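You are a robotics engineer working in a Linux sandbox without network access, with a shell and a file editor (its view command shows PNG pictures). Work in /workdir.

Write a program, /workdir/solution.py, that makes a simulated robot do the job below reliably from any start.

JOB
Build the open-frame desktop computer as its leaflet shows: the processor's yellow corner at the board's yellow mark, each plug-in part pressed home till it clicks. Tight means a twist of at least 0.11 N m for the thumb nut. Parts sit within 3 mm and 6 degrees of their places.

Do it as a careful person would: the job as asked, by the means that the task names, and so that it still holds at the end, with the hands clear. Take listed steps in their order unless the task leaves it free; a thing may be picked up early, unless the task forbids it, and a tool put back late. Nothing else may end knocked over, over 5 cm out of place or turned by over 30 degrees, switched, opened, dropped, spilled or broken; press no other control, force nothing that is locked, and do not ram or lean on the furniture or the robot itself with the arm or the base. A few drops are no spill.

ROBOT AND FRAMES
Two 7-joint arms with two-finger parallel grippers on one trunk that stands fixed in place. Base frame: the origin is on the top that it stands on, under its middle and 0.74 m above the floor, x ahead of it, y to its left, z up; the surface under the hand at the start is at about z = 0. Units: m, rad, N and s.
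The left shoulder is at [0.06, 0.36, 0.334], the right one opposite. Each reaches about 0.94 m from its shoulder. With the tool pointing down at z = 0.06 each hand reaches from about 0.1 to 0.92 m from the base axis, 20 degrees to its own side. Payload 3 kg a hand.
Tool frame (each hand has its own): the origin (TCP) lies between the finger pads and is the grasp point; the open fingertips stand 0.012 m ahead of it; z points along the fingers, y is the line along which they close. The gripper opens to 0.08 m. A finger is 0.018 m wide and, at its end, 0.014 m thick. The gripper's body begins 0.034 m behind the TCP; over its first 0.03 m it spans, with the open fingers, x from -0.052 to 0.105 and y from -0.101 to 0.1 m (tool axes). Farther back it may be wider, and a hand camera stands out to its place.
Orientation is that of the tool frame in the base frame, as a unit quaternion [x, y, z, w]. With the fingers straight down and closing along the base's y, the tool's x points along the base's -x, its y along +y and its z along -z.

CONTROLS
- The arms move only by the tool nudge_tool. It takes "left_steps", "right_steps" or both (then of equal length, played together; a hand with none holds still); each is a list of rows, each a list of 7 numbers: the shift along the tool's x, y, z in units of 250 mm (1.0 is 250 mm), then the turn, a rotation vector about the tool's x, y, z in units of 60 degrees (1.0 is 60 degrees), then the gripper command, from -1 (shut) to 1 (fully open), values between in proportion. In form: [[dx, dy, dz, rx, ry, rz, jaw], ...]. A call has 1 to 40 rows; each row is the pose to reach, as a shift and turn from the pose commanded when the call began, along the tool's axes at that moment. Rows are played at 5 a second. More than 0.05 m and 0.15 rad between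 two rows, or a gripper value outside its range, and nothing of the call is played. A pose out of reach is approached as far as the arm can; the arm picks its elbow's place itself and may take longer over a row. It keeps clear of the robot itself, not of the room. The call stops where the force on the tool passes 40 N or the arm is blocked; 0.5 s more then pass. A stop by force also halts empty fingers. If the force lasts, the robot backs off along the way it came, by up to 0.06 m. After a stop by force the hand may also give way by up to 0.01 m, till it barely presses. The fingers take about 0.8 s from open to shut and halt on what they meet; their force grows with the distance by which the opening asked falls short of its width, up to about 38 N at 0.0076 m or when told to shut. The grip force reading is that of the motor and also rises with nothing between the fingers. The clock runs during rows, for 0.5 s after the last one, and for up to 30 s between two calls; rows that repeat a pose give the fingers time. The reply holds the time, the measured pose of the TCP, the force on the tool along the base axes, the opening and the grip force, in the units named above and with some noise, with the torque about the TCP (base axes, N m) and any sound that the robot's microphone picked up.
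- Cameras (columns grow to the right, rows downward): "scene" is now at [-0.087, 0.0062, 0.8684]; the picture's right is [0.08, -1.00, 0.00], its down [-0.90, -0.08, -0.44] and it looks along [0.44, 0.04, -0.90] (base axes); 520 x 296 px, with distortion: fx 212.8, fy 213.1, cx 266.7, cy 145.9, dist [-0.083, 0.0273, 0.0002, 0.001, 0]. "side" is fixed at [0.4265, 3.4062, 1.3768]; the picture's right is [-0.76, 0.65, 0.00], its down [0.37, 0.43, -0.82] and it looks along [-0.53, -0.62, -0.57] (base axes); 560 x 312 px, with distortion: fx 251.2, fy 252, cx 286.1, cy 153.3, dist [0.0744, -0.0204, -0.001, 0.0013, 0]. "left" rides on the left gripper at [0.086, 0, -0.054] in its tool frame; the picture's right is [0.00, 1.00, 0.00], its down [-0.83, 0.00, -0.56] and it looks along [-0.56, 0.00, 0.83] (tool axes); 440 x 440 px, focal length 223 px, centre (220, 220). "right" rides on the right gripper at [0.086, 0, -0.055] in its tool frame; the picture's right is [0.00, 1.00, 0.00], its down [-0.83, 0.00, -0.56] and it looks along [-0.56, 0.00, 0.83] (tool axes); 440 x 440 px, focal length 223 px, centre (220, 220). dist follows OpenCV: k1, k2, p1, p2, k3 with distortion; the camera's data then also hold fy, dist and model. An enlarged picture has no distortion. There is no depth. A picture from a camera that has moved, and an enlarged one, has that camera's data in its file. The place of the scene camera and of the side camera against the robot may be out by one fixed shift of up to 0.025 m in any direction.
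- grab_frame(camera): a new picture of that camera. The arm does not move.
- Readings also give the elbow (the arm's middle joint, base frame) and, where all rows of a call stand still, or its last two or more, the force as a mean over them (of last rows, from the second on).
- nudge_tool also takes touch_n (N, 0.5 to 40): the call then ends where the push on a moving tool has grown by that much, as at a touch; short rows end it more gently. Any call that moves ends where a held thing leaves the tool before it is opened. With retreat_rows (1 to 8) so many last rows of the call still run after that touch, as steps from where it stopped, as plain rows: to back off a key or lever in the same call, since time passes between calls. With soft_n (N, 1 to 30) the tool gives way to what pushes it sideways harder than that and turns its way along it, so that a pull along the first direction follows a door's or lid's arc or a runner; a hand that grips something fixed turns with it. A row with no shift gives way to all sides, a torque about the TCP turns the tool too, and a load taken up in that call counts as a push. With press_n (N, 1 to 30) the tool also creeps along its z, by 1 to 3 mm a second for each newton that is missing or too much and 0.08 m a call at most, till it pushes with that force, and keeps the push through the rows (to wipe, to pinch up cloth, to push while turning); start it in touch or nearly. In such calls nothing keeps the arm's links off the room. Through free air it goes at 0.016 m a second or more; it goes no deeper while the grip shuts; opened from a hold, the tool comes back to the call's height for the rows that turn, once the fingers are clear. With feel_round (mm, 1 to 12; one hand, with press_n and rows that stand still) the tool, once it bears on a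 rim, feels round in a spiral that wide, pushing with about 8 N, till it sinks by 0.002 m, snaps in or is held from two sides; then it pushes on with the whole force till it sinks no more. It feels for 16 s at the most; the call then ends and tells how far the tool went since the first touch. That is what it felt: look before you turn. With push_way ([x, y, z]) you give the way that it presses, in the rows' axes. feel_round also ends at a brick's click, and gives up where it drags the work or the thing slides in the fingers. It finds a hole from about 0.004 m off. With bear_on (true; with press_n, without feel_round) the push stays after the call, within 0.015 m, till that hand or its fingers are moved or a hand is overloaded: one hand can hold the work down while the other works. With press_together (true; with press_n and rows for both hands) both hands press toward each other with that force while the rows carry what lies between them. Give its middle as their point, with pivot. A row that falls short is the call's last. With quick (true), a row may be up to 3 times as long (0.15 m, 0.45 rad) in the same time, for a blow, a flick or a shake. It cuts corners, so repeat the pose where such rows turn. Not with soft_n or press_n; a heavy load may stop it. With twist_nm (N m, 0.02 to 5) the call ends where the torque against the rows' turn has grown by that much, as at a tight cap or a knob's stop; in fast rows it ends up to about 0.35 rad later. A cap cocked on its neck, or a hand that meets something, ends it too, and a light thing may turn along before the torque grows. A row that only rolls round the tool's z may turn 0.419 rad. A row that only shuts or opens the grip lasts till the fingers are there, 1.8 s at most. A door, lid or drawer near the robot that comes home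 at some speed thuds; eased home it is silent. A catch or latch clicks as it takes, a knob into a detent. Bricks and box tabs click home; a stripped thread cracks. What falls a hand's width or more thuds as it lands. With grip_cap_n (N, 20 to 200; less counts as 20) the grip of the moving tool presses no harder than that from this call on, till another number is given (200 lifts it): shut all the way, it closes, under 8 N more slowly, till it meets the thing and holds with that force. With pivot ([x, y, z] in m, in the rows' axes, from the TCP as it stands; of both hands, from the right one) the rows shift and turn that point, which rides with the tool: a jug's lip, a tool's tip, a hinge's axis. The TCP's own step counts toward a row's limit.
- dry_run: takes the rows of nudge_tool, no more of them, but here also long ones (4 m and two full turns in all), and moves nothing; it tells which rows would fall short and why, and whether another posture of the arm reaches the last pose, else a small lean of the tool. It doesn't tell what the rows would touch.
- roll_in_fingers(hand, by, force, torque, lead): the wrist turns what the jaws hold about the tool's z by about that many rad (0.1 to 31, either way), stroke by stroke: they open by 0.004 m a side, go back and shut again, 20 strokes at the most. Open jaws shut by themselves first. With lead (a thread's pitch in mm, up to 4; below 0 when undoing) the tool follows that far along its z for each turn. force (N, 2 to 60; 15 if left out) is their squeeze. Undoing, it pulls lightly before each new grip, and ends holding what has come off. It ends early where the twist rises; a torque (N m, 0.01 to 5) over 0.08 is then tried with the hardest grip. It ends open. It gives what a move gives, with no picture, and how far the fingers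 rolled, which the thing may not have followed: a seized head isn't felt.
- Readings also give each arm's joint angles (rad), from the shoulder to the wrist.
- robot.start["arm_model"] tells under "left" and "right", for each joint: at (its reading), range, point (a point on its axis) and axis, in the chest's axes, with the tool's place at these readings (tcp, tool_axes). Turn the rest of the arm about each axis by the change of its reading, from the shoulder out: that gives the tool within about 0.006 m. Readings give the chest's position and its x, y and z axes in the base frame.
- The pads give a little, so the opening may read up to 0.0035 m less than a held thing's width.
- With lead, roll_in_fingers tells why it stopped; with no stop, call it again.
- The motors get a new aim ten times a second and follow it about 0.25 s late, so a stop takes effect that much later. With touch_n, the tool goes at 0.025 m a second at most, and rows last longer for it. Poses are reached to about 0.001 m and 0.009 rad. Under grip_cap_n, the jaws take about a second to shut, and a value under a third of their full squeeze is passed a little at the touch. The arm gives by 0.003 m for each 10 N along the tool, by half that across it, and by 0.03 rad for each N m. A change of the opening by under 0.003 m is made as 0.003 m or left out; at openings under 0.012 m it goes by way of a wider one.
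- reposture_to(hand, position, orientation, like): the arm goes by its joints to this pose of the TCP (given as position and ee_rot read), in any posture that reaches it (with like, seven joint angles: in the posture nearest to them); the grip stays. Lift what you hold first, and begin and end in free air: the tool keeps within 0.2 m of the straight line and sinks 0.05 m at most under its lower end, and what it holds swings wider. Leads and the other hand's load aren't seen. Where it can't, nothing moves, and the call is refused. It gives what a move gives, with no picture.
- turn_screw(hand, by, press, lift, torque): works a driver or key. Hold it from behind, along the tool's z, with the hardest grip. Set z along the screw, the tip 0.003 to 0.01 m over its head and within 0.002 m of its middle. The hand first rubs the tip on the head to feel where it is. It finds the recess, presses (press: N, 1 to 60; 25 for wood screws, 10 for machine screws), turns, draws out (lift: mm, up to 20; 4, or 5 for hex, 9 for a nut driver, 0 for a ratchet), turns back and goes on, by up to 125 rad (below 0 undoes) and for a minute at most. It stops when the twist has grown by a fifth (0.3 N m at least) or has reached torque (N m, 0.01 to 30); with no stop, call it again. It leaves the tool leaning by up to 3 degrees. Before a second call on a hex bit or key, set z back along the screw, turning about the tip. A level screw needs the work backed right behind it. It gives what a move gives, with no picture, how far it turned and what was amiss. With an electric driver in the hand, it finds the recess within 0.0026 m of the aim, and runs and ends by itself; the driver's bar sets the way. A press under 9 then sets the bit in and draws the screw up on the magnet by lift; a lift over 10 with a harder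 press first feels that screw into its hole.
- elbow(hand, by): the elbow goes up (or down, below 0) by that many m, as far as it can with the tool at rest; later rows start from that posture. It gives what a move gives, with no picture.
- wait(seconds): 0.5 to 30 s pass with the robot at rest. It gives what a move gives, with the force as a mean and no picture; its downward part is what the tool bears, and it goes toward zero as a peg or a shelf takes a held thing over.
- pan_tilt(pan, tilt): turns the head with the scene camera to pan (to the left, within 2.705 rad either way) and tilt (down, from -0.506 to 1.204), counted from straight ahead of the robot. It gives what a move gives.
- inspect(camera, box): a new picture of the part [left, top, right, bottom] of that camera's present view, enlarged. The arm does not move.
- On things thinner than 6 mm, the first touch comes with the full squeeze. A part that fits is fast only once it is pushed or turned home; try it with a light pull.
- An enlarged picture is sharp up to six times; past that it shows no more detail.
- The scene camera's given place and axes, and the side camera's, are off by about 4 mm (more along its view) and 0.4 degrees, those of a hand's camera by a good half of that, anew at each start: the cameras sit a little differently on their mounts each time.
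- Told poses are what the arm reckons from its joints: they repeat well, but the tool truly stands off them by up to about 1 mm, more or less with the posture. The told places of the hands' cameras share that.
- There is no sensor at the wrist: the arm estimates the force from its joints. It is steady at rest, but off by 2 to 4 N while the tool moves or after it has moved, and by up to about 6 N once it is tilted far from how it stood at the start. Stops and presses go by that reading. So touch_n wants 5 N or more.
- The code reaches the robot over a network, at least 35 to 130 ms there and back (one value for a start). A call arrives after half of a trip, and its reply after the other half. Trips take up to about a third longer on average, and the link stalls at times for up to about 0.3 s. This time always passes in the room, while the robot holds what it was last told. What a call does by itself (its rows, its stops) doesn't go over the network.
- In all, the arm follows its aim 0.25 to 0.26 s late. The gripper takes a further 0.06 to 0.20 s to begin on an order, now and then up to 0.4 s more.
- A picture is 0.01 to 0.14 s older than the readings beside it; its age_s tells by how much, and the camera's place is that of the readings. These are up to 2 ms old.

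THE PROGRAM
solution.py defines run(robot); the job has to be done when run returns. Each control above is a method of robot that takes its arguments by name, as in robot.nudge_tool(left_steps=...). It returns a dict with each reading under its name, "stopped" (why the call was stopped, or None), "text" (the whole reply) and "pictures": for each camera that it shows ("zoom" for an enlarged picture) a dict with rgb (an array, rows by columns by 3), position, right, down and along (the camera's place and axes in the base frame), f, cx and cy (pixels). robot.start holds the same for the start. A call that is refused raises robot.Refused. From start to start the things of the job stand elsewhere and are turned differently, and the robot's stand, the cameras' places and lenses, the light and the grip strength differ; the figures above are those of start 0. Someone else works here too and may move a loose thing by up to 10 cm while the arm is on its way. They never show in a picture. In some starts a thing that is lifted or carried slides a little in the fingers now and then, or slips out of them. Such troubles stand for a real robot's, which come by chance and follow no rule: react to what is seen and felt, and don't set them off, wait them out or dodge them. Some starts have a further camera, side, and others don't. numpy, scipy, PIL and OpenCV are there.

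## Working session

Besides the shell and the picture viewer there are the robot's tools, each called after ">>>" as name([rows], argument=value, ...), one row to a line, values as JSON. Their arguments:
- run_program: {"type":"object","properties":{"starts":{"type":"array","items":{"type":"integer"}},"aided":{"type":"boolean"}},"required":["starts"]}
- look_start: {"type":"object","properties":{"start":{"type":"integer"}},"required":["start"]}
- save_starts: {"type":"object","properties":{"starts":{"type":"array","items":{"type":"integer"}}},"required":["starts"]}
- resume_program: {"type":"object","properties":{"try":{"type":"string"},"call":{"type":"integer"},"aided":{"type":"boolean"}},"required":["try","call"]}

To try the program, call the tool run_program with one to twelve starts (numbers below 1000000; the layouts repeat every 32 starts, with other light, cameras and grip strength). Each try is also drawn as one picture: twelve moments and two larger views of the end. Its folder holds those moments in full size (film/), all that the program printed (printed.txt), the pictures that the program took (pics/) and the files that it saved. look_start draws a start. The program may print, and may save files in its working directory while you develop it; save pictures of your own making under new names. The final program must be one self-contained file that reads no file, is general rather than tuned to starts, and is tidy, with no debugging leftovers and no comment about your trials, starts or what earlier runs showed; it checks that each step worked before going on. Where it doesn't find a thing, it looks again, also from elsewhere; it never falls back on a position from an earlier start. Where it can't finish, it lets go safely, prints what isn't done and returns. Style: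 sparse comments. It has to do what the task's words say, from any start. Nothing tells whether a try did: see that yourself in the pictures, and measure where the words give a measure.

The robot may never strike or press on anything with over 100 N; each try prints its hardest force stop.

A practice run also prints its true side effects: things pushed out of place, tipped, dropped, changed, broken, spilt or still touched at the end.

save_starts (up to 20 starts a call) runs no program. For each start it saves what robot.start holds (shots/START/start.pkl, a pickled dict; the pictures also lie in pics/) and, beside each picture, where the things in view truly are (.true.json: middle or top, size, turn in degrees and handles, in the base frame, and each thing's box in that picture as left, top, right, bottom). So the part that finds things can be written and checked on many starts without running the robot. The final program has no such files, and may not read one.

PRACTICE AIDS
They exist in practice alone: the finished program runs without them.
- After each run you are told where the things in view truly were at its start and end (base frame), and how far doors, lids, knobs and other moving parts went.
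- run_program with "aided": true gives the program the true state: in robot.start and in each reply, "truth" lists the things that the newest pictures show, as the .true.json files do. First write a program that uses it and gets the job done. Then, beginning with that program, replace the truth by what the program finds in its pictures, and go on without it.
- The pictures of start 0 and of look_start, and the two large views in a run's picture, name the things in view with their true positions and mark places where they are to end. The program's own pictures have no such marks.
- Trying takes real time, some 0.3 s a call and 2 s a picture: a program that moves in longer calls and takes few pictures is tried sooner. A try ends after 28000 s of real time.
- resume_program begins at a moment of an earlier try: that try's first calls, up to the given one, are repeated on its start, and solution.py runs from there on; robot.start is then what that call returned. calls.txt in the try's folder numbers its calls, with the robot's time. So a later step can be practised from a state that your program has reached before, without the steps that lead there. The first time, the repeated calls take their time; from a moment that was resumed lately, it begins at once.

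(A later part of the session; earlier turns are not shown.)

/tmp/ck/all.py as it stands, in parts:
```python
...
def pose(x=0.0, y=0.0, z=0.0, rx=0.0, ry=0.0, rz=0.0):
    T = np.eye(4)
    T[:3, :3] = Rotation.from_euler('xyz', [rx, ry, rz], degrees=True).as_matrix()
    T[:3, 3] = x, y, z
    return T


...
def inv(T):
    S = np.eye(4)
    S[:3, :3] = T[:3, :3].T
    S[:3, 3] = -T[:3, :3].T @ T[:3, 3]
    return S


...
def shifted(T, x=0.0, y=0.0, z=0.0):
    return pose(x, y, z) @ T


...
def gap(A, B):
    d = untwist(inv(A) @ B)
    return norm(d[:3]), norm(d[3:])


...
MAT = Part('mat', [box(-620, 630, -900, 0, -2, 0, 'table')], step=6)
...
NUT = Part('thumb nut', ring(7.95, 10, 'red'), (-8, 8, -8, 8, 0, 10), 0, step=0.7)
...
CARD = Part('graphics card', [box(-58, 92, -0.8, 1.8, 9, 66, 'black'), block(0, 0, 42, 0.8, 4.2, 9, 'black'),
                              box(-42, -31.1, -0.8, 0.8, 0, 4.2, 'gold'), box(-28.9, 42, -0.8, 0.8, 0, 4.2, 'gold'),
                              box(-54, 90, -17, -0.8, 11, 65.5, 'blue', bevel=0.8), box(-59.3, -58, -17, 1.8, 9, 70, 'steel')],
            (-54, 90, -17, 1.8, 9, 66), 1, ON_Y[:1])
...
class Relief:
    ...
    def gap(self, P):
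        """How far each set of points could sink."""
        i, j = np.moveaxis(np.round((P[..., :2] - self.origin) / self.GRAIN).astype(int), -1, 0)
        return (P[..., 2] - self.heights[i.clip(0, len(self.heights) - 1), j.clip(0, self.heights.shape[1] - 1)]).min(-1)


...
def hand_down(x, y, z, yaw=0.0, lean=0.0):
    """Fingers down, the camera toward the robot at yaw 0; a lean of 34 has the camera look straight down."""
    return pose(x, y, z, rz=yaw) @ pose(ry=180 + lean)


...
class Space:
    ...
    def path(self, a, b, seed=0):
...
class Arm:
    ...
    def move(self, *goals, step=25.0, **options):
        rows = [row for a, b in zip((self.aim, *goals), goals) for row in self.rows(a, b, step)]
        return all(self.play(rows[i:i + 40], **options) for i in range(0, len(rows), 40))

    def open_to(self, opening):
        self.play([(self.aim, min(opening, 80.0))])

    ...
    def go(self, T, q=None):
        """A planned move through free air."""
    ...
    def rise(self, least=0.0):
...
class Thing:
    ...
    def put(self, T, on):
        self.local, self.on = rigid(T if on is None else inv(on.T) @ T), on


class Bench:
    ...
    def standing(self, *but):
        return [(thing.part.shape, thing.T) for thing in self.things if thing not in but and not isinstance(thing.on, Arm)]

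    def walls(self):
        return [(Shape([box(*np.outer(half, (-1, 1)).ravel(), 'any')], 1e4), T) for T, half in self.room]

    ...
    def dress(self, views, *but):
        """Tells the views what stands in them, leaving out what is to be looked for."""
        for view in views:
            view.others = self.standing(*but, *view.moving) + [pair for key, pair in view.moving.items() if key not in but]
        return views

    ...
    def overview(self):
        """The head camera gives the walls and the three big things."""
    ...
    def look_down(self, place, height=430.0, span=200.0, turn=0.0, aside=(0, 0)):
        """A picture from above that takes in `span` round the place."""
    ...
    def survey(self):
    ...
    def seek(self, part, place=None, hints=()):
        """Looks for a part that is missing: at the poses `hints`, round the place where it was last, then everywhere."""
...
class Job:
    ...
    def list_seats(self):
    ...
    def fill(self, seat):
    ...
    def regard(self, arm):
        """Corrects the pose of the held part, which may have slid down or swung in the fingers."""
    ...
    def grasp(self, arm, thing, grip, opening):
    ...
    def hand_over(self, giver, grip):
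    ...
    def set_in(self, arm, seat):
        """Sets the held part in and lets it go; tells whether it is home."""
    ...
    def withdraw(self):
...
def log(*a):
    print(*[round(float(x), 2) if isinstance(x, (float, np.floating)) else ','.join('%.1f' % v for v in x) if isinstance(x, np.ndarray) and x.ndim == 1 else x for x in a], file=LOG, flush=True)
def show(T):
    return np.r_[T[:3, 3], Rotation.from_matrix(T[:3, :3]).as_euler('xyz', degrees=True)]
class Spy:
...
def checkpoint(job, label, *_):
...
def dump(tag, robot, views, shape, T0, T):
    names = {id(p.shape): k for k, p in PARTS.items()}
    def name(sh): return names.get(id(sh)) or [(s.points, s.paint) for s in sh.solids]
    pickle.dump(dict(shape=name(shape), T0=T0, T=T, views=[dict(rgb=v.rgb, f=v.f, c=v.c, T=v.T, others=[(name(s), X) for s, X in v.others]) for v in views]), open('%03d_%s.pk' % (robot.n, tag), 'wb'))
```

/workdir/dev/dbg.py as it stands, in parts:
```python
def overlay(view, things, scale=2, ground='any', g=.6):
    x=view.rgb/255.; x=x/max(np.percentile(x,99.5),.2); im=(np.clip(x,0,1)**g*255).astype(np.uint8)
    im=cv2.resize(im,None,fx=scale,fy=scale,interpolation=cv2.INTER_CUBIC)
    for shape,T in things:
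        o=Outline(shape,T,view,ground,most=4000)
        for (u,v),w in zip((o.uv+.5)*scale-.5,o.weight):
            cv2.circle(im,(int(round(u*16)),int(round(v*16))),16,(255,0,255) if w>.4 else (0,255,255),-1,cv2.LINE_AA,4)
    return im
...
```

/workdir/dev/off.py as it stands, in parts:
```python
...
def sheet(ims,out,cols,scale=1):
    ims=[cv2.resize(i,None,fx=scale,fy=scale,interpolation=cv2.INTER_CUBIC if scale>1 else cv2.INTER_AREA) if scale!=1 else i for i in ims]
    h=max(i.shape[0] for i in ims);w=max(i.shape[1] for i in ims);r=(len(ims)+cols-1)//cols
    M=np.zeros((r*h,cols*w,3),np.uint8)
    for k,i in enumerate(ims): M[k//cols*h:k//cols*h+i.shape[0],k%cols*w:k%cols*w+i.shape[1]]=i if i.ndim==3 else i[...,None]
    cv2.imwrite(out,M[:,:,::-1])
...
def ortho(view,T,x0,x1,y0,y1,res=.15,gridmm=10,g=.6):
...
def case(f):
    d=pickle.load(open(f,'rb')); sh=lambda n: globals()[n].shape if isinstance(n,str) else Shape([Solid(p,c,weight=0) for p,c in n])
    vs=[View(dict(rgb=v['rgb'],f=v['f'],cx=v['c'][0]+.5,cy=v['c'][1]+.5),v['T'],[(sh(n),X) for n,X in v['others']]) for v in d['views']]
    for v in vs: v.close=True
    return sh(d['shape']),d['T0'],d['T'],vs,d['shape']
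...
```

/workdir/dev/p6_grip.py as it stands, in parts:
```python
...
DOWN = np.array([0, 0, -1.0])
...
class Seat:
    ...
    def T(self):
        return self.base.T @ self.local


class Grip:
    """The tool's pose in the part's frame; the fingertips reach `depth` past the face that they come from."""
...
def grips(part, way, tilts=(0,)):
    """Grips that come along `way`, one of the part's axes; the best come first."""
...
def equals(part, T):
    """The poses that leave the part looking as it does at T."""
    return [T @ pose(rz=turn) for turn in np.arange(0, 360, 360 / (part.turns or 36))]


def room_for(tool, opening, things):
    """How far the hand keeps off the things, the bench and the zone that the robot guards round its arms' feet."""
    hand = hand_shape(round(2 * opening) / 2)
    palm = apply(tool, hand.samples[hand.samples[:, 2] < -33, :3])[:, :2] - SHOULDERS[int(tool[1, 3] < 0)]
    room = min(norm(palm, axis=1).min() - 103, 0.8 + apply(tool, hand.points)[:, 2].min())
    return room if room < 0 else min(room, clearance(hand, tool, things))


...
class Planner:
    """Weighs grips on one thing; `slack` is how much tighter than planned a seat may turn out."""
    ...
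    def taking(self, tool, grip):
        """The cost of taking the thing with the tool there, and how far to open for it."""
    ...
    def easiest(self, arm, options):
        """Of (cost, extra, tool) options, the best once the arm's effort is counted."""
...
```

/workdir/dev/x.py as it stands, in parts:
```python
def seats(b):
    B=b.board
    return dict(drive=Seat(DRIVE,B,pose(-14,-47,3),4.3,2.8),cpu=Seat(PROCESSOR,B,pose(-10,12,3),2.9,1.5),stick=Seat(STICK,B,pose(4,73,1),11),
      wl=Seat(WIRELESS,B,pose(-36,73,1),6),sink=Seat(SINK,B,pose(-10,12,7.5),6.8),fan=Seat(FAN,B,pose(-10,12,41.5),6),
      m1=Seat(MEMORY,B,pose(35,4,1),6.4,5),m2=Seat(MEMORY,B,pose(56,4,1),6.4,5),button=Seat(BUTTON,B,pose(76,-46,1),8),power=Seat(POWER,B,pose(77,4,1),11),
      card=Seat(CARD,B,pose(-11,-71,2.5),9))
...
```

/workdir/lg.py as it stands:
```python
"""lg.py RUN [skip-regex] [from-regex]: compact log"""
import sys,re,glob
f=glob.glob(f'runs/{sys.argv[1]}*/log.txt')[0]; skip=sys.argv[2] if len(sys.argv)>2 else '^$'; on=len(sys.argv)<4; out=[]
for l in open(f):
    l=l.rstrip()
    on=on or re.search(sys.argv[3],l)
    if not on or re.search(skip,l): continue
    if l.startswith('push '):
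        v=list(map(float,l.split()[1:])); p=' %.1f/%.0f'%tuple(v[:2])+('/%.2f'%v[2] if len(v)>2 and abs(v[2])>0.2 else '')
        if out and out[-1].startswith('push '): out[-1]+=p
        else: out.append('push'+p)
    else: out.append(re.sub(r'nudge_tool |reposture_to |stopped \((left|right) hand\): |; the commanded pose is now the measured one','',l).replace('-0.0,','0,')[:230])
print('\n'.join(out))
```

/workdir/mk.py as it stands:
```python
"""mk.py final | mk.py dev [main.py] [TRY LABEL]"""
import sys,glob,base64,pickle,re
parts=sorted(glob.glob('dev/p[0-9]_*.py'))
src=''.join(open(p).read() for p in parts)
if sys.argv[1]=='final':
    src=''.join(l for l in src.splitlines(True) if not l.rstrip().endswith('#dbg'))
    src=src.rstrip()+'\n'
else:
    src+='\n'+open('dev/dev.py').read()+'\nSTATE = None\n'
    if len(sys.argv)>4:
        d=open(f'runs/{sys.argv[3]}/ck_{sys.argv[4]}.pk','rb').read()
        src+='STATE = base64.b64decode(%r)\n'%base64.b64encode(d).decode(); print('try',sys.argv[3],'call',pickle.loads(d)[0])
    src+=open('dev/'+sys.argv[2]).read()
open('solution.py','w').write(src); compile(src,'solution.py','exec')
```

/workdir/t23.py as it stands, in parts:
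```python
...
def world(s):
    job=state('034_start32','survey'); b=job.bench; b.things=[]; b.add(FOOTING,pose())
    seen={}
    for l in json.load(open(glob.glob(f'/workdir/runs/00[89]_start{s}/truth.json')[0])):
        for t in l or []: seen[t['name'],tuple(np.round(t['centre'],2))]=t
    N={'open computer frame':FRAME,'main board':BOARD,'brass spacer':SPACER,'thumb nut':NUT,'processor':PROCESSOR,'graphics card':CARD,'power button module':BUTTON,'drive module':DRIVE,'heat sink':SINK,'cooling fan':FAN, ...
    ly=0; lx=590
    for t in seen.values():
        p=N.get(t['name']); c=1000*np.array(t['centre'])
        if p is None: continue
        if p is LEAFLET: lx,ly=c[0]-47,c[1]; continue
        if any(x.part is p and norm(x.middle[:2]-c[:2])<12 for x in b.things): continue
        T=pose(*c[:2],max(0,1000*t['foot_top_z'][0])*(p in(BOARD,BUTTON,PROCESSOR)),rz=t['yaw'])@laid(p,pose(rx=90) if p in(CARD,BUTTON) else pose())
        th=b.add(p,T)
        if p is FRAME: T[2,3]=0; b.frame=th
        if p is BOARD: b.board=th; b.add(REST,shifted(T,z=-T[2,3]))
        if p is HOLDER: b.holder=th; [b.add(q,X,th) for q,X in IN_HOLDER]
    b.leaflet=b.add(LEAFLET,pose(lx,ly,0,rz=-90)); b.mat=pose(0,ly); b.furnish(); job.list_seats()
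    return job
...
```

View /workdir/v/a.png

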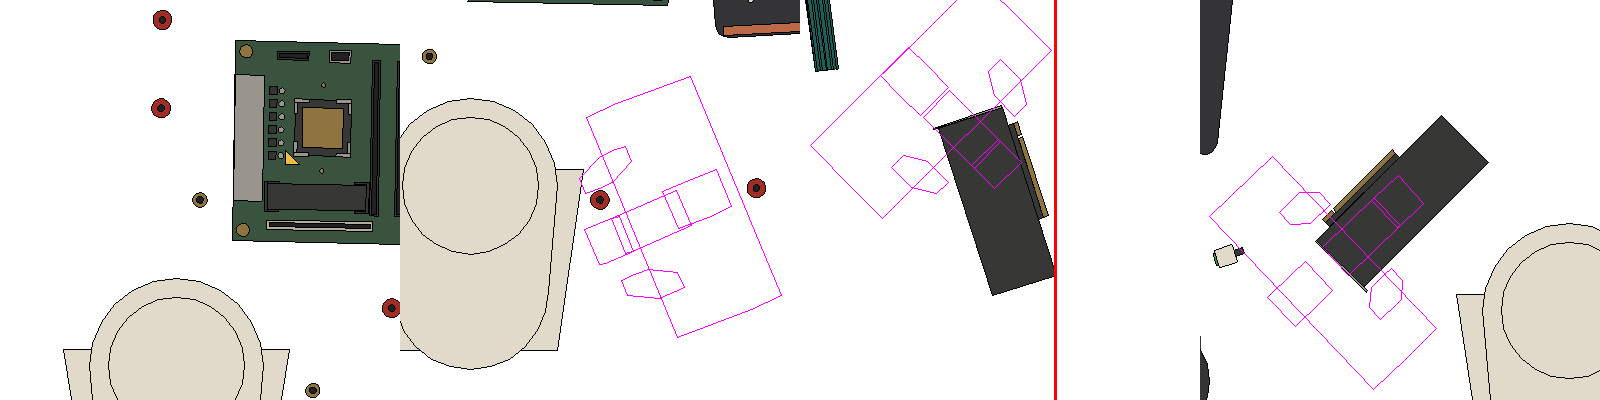

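```bash
cd /workdir && cat > dev/m8.py <<'EOF'
def truth_of(robot, name):
    out = {}
    for cam in ('left', 'right', 'scene'):
        for t in robot.grab_frame(camera=cam).get('truth', []): out[(t['name'], tuple(t['centre']))] = t
    log('TRUTH', [(t['centre'], t['yaw'], t['tilt']) for t in out.values() if name in t['name']])
def run(robot):
    robot=Spy(robot)
    try:
        job=Job(robot); b=job.bench; b.overview(); b.survey(); job.list_seats(); checkpoint(job,'survey')
        L,R=b.arms
        card=[t for t in b.things if t.part is CARD][0]; log('wall',b.room[1][0][1,3]+500, show(card.T))
        v=b.look_down(card.middle,330,200); dump('wall',robot,b.dress(v),MAT.shape,b.mat,b.mat); truth_of(robot,'graphics')
        top=card.middle+(0,15,9.5+12)
        tool=hand_down(*top,90,0)
        if room_for(tool,0,b.standing(card)+b.walls()[:2])<1: tool=hand_down(*top,-90,0)
        log('room',room_for(tool,0,b.standing(card)+b.walls()[:2]))
        R.open_to(0)
        if R.go(shifted(tool,z=60)):
            R.move(shifted(tool,z=8),step=8); R.move(shifted(tool,z=-5),step=2,touch_n=6)
            R.move(shifted(R.aim,y=40),step=5,press_n=8); log(show(R.T),R.force); R.move(shifted(R.aim,z=60)); truth_of(robot,'graphics')
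        R.open_to(80); job.bench.things.remove(card); b.seek(CARD,card.middle)
        while job.seats[0].part is not NUT: job.fill(job.seats[0]); job.seats.pop(0)
        checkpoint(job,'nuts')
        seat=job.seats[-12]
        th=min([t for t in b.things if t.part is NUT],key=lambda t:gap(t.T,seat.T)[0]); pl=Planner(b,th)
        g=[g for g in grips(NUT,tuple(DOWN)) if g.depth==4.5][0]
        (c,op,tool),arm=min(((pl.easiest(a,[(*pl.taking(T@g.T,g),T@g.T) for T in equals(NUT,th.T)]),a) for a in b.arms),key=lambda p:p[0][0])
        th.put(tool@inv(g.T),None)
        if job.grasp(arm,th,g,op):
            arm.move(shifted(arm.aim,z=30)); arm.rise(); job.regard(arm)
            flip=pose(z=10,rx=180); arm=job.hand_over(arm,Grip(flip@pose(rz=90)@g.T,16,4.5)); th.local=th.local@flip
            log('flipped',job.set_in(arm,seat)); truth_of(robot,'nut')
        job.withdraw()
    except Exception: log('EXC',traceback.format_exc()); print('EXC')
EOF
python3 mk.py dev m8.py
```

```text
(no output)
```

>>> run_program(starts=[39], aided=true)

```text
start 39: the program ran to its end; ended at 1156 s after 799 calls; force stops 0; side effects: none; picture: runs/035_start39/film.png
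truly, at the start (base frame, m): open computer frame middle [0.297, -0.141, 0.019], turned 1.0 degrees; main board middle [0.318, 0.131, 0.036], turned -95.0 degrees; brass spacer middle [0.442, 0.096, 0.007], turned 84.0 degrees; processor middle [0.484, -0.024, 0.016], turned -5.0 degrees; thumb nut middle [0.469, 0.216, 0.005], turned -104.0 degrees; thumb nut middle [0.484, 0.138, 0.005], turned 74.0 degrees; memory module middle [0.346, -0.292, 0.026], turned -90.0 degrees; memory module middle [0.346, -0.33, 0.026], turned -90.0 degrees; graphics card middle [0.394, -0.575, 0.01], turned -162.0 degrees; wireless card middle [0.384, -0.465, 0.025], turned -90.0 degrees; boot stick middle [0.336, -0.465, 0.03], turned -90.0 degrees; power module middle [0.371, -0.375, 0.029], turned -90.0 degrees; drive module middle [0.544, -0.423, 0.007], turned -173.0 degrees; heat sink middle [0.476, -0.124, 0.02], turned -82.0 degrees; cooling fan middle [0.48, -0.23, 0.007], turned -90.0 degrees; computer leaflet middle [0.633, -0.11, 0.133], turned -90.0 degrees
truly, at the end (base frame, m): open computer frame middle [0.297, -0.141, 0.019], turned 1.0 degrees; main board middle [0.296, -0.141, 0.042], turned 1.0 degrees; processor middle [0.484, -0.024, 0.016], turned -5.0 degrees; thumb nut middle [0.469, 0.216, 0.005], turned -104.0 degrees; thumb nut middle [0.387, 0.375, 0.005], turned 49.0 degrees; thumb nut middle [0.372, -0.064, 0.034], turned 62.0 degrees; thumb nut middle [0.484, 0.138, 0.005], turned 74.0 degrees; memory module middle [0.346, -0.292, 0.026], turned -90.0 degrees; memory module middle [0.346, -0.33, 0.026], turned -90.0 degrees; graphics card middle [0.396, -0.539, 0.01], turned -162.0 degrees; wireless card middle [0.384, -0.465, 0.025], turned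 -90.0 degrees; boot stick middle [0.336, -0.465, 0.03], turned -90.0 degrees; power module middle [0.371, -0.375, 0.029], turned -90.0 degrees; power button module middle [0.264, -0.365, 0.016], turned -52.0 degrees; drive module middle [0.544, -0.423, 0.007], turned -173.0 degrees; heat sink middle [0.476, -0.124, 0.02], turned -82.0 degrees
```

```bash
cd /workdir && python3 lg.py 035_start39 '^(push|base|stud|width|rise|lowered|    option|  File|  rivals|regard|locate|room|  nut seen|found|calib|plan sp)' | cut -c1-230 | awk 'NR<18 || /flipped|TRUTH|strokes|nut end|arc|meetings/' | tail -42;  cat > /tmp/t.py <<'EOF'
import sys; sys.path.insert(0,'/workdir/dev')
from off import *
sh,T0,T,vs,n=case(glob.glob('runs/035_start39/*_wall.pk')[0])
sheet([overlay(vs[0],[],1.0,g=.8),ortho(vs[0],pose(),250,550,-700,-450,.6,20)],'v/a.png',2)
EOF
python3 /tmp/t.py
```

```text
overview [('frame', np.float64(1.06), array([ 284.03, -131.63,   -0.  ,   -0.02,    0.03,    0.39])), ('main board', np.float64(0.59), array([315.97, 139.24,  23.  ,  -0.  ,   0.  , -91.91])), ('card holder', np.float64(0.9), arra
survey frame 0.68 296.1,-141.8,0.1,0.1,0.0,0.5 296.1,-141.9,0,0,0.0,0.4
survey main board 0.59 319.1,129.8,23.2,0,0,-94.5 328.1,128.9,23.0,0,0.0,-91.9
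survey card holder 0.72 311.5,-380.2,0,0.0,0.0,-90.1 310.2,-378.1,0,0,0,-91.1
== checkpoint survey call 142 t 178.8 real 92
wall -725.29 420.4,-604.0,17.0,90.0,0.0,-161.9
TRUTH [([0.394, -0.575, 0.01], -162.0, 90)]
#152 {'touch_n': 6} z 31.4 F 0.7,-1.0,0.3 Mz -0.02 w 0.0 stopped in row 6 (right hand): TOUCH (on line)
#153 {'press_n': 8} z 31.6 F 0.6,-5.0,7.8 Mz -0.14 w 0.0
394.7,-522.0,31.6,-179.8,-0.1,-90.2 0.6,-5.0,7.8
TRUTH [([0.396, -0.539, 0.01], -162.0, 90)]
leads graphics card 7.5,396.1,-538.1,9.4,90.0 7.4,396.2,-539.1,9.4,90.0 7.0,395.4,-539.3,9.4,90.0 3.0,395.1,-539.6,9.4,90.0 2.0,396.2,-539.7,9.4,90.0 1.0,395.4,-541.3,9.4,90.0
leads graphics card 16.8,392.5,-541.3,9.0,88.6 11.3,396.2,-539.3,9.4,90.0 10.6,396.8,-538.8,9.4,90.0 9.6,397.3,-537.2,9.4,90.0 7.6,395.4,-538.2,9.4,90.0 6.6,395.8,-538.5,9.4,90.0
leads graphics card 11.2,396.4,-539.3,9.4,90.0 8.1,395.5,-538.9,9.4,90.0 7.2,395.2,-539.6,9.4,90.0 6.7,395.6,-539.0,9.4,90.0 6.1,394.5,-539.0,14.0,93.3 5.4,396.7,-539.5,9.4,90.0
leads graphics card 10.3,396.5,-538.9,9.4,90.0 4.8,396.1,-538.9,9.4,90.0 4.3,428.2,-508.8,75.6,90.0 3.4,395.4,-543.9,5.8,79.1 3.3,417.8,-514.3,75.6,90.0 2.7,400.2,-546.0,35.0,0.0
leads graphics card 13.6,394.1,-540.2,14.1,89.4 11.5,395.4,-538.3,9.4,90.0 11.4,395.9,-538.8,9.4,90.0 10.8,395.9,-539.4,9.4,90.0 8.6,396.1,-538.5,9.4,90.0 7.1,395.0,-539.3,9.4,90.0
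FOUND graphics card 0.5 422.5,-566.9,15.9,89.2,0.3,-161.9 396.1,-538.7,8.7
meetings 1.8,1.8,1.9,1.9,1.9,1.9,1.9,1.9,2.0,2.0,2.0,2.0,2.0,2.0,2.0,2.1,2.1,2.2,2.3,2.3,2.4,2.8,3.0,3.0,3.8,4.4,4.6,6.3,inf,inf
meetings 1.9,1.9,1.9,2.0,2.0,2.0,2.0,2.0,2.0,2.1,2.1,2.2,2.2,2.2,2.2,2.3,2.4,2.6,2.6,2.7,2.8,2.9,3.2,3.4,3.6,3.8,3.9,4.2,4.3,4.7
meetings 1.7,1.8,1.8,1.8,1.8,1.8,1.8,1.8,1.8,1.8,1.8,1.9,1.9,1.9,1.9,2.0,2.0,2.0,2.0,2.1,2.1,2.1,2.2,2.6,2.6,2.9,3.0,3.1,3.4,3.4
arc [np.float64(-46.0), np.float64(46.0)] 371.3,-64.4,45.9,-180.0,0.0,-148.9
strokes 276.0 0.16
strokes 552.0 0.3
strokes 828.0 0.23
strokes 1104.0 -0.12
strokes 1380.0 -0.04
nut end  -0.04 -0.33 N 30.9 t 1150.1
flipped False
TRUTH [([0.469, 0.216, 0.005], -104.0, 0), ([0.387, 0.375, 0.005], 49.0, 0), ([0.372, -0.064, 0.034], 62.0, 180), ([0.484, 0.138, 0.005], 74.0, 0)]
```

View /workdir/v/a.png

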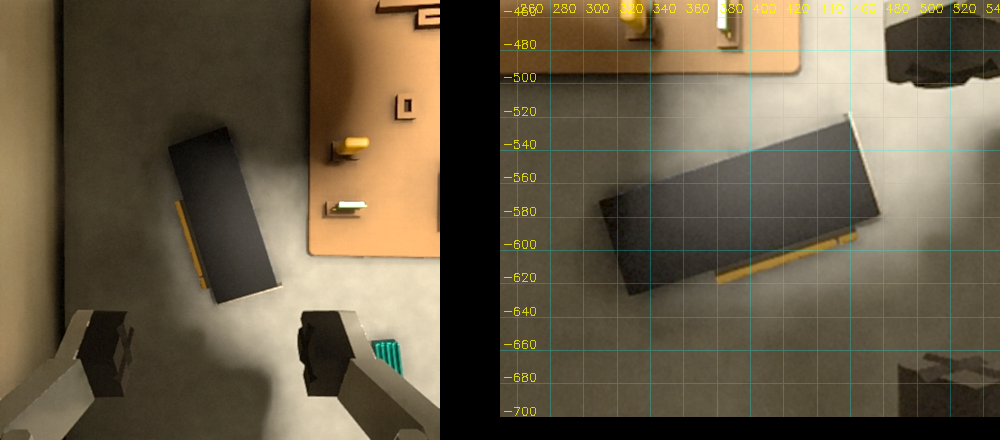

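```bash
cd /workdir && ls && ls dev && wc -l dev/p*.py
```

```text
dev
lg.py
mk.py
mont.py
pics
runs
sh.py
shots
sk.py
solution.py
start0
t1.py
t10.py
t11.py
t12.py
t13.py
t14.py
t15.py
t16.py
t17.py
t18.py
t19.py
t2.py
t20.py
t21.py
t22.py
t23.py
t24.py
t25.py
t26.py
t3.py
t30.py
t4.py
t5.py
t6.py
t7.py
t8.py
t9.py
tr.py
v
arm1.py
ck.py
dbg.py
dev.py
e1.py
e2.py
ed.py
kin0.py
lib0.py
m1.py
m2.py
m3.py
m4.py
m5.py
m6.py
m7.py
m8.py
off.py
p0_base.py
p1_fit.py
p2_find.py
p2_parts.py
p2_stray.py
p3_arm.py
p4_hand.py
p5_bench.py
p6_grip.py
p7_job.py
plot.py
x.py
    91 dev/p0_base.py
   317 dev/p1_fit.py
   168 dev/p2_find.py
   135 dev/p2_parts.py
   149 dev/p2_stray.py
   181 dev/p3_arm.py
   254 dev/p4_hand.py
   240 dev/p5_bench.py
   266 dev/p6_grip.py
   568 dev/p7_job.py
    16 dev/plot.py
  2385 total
```

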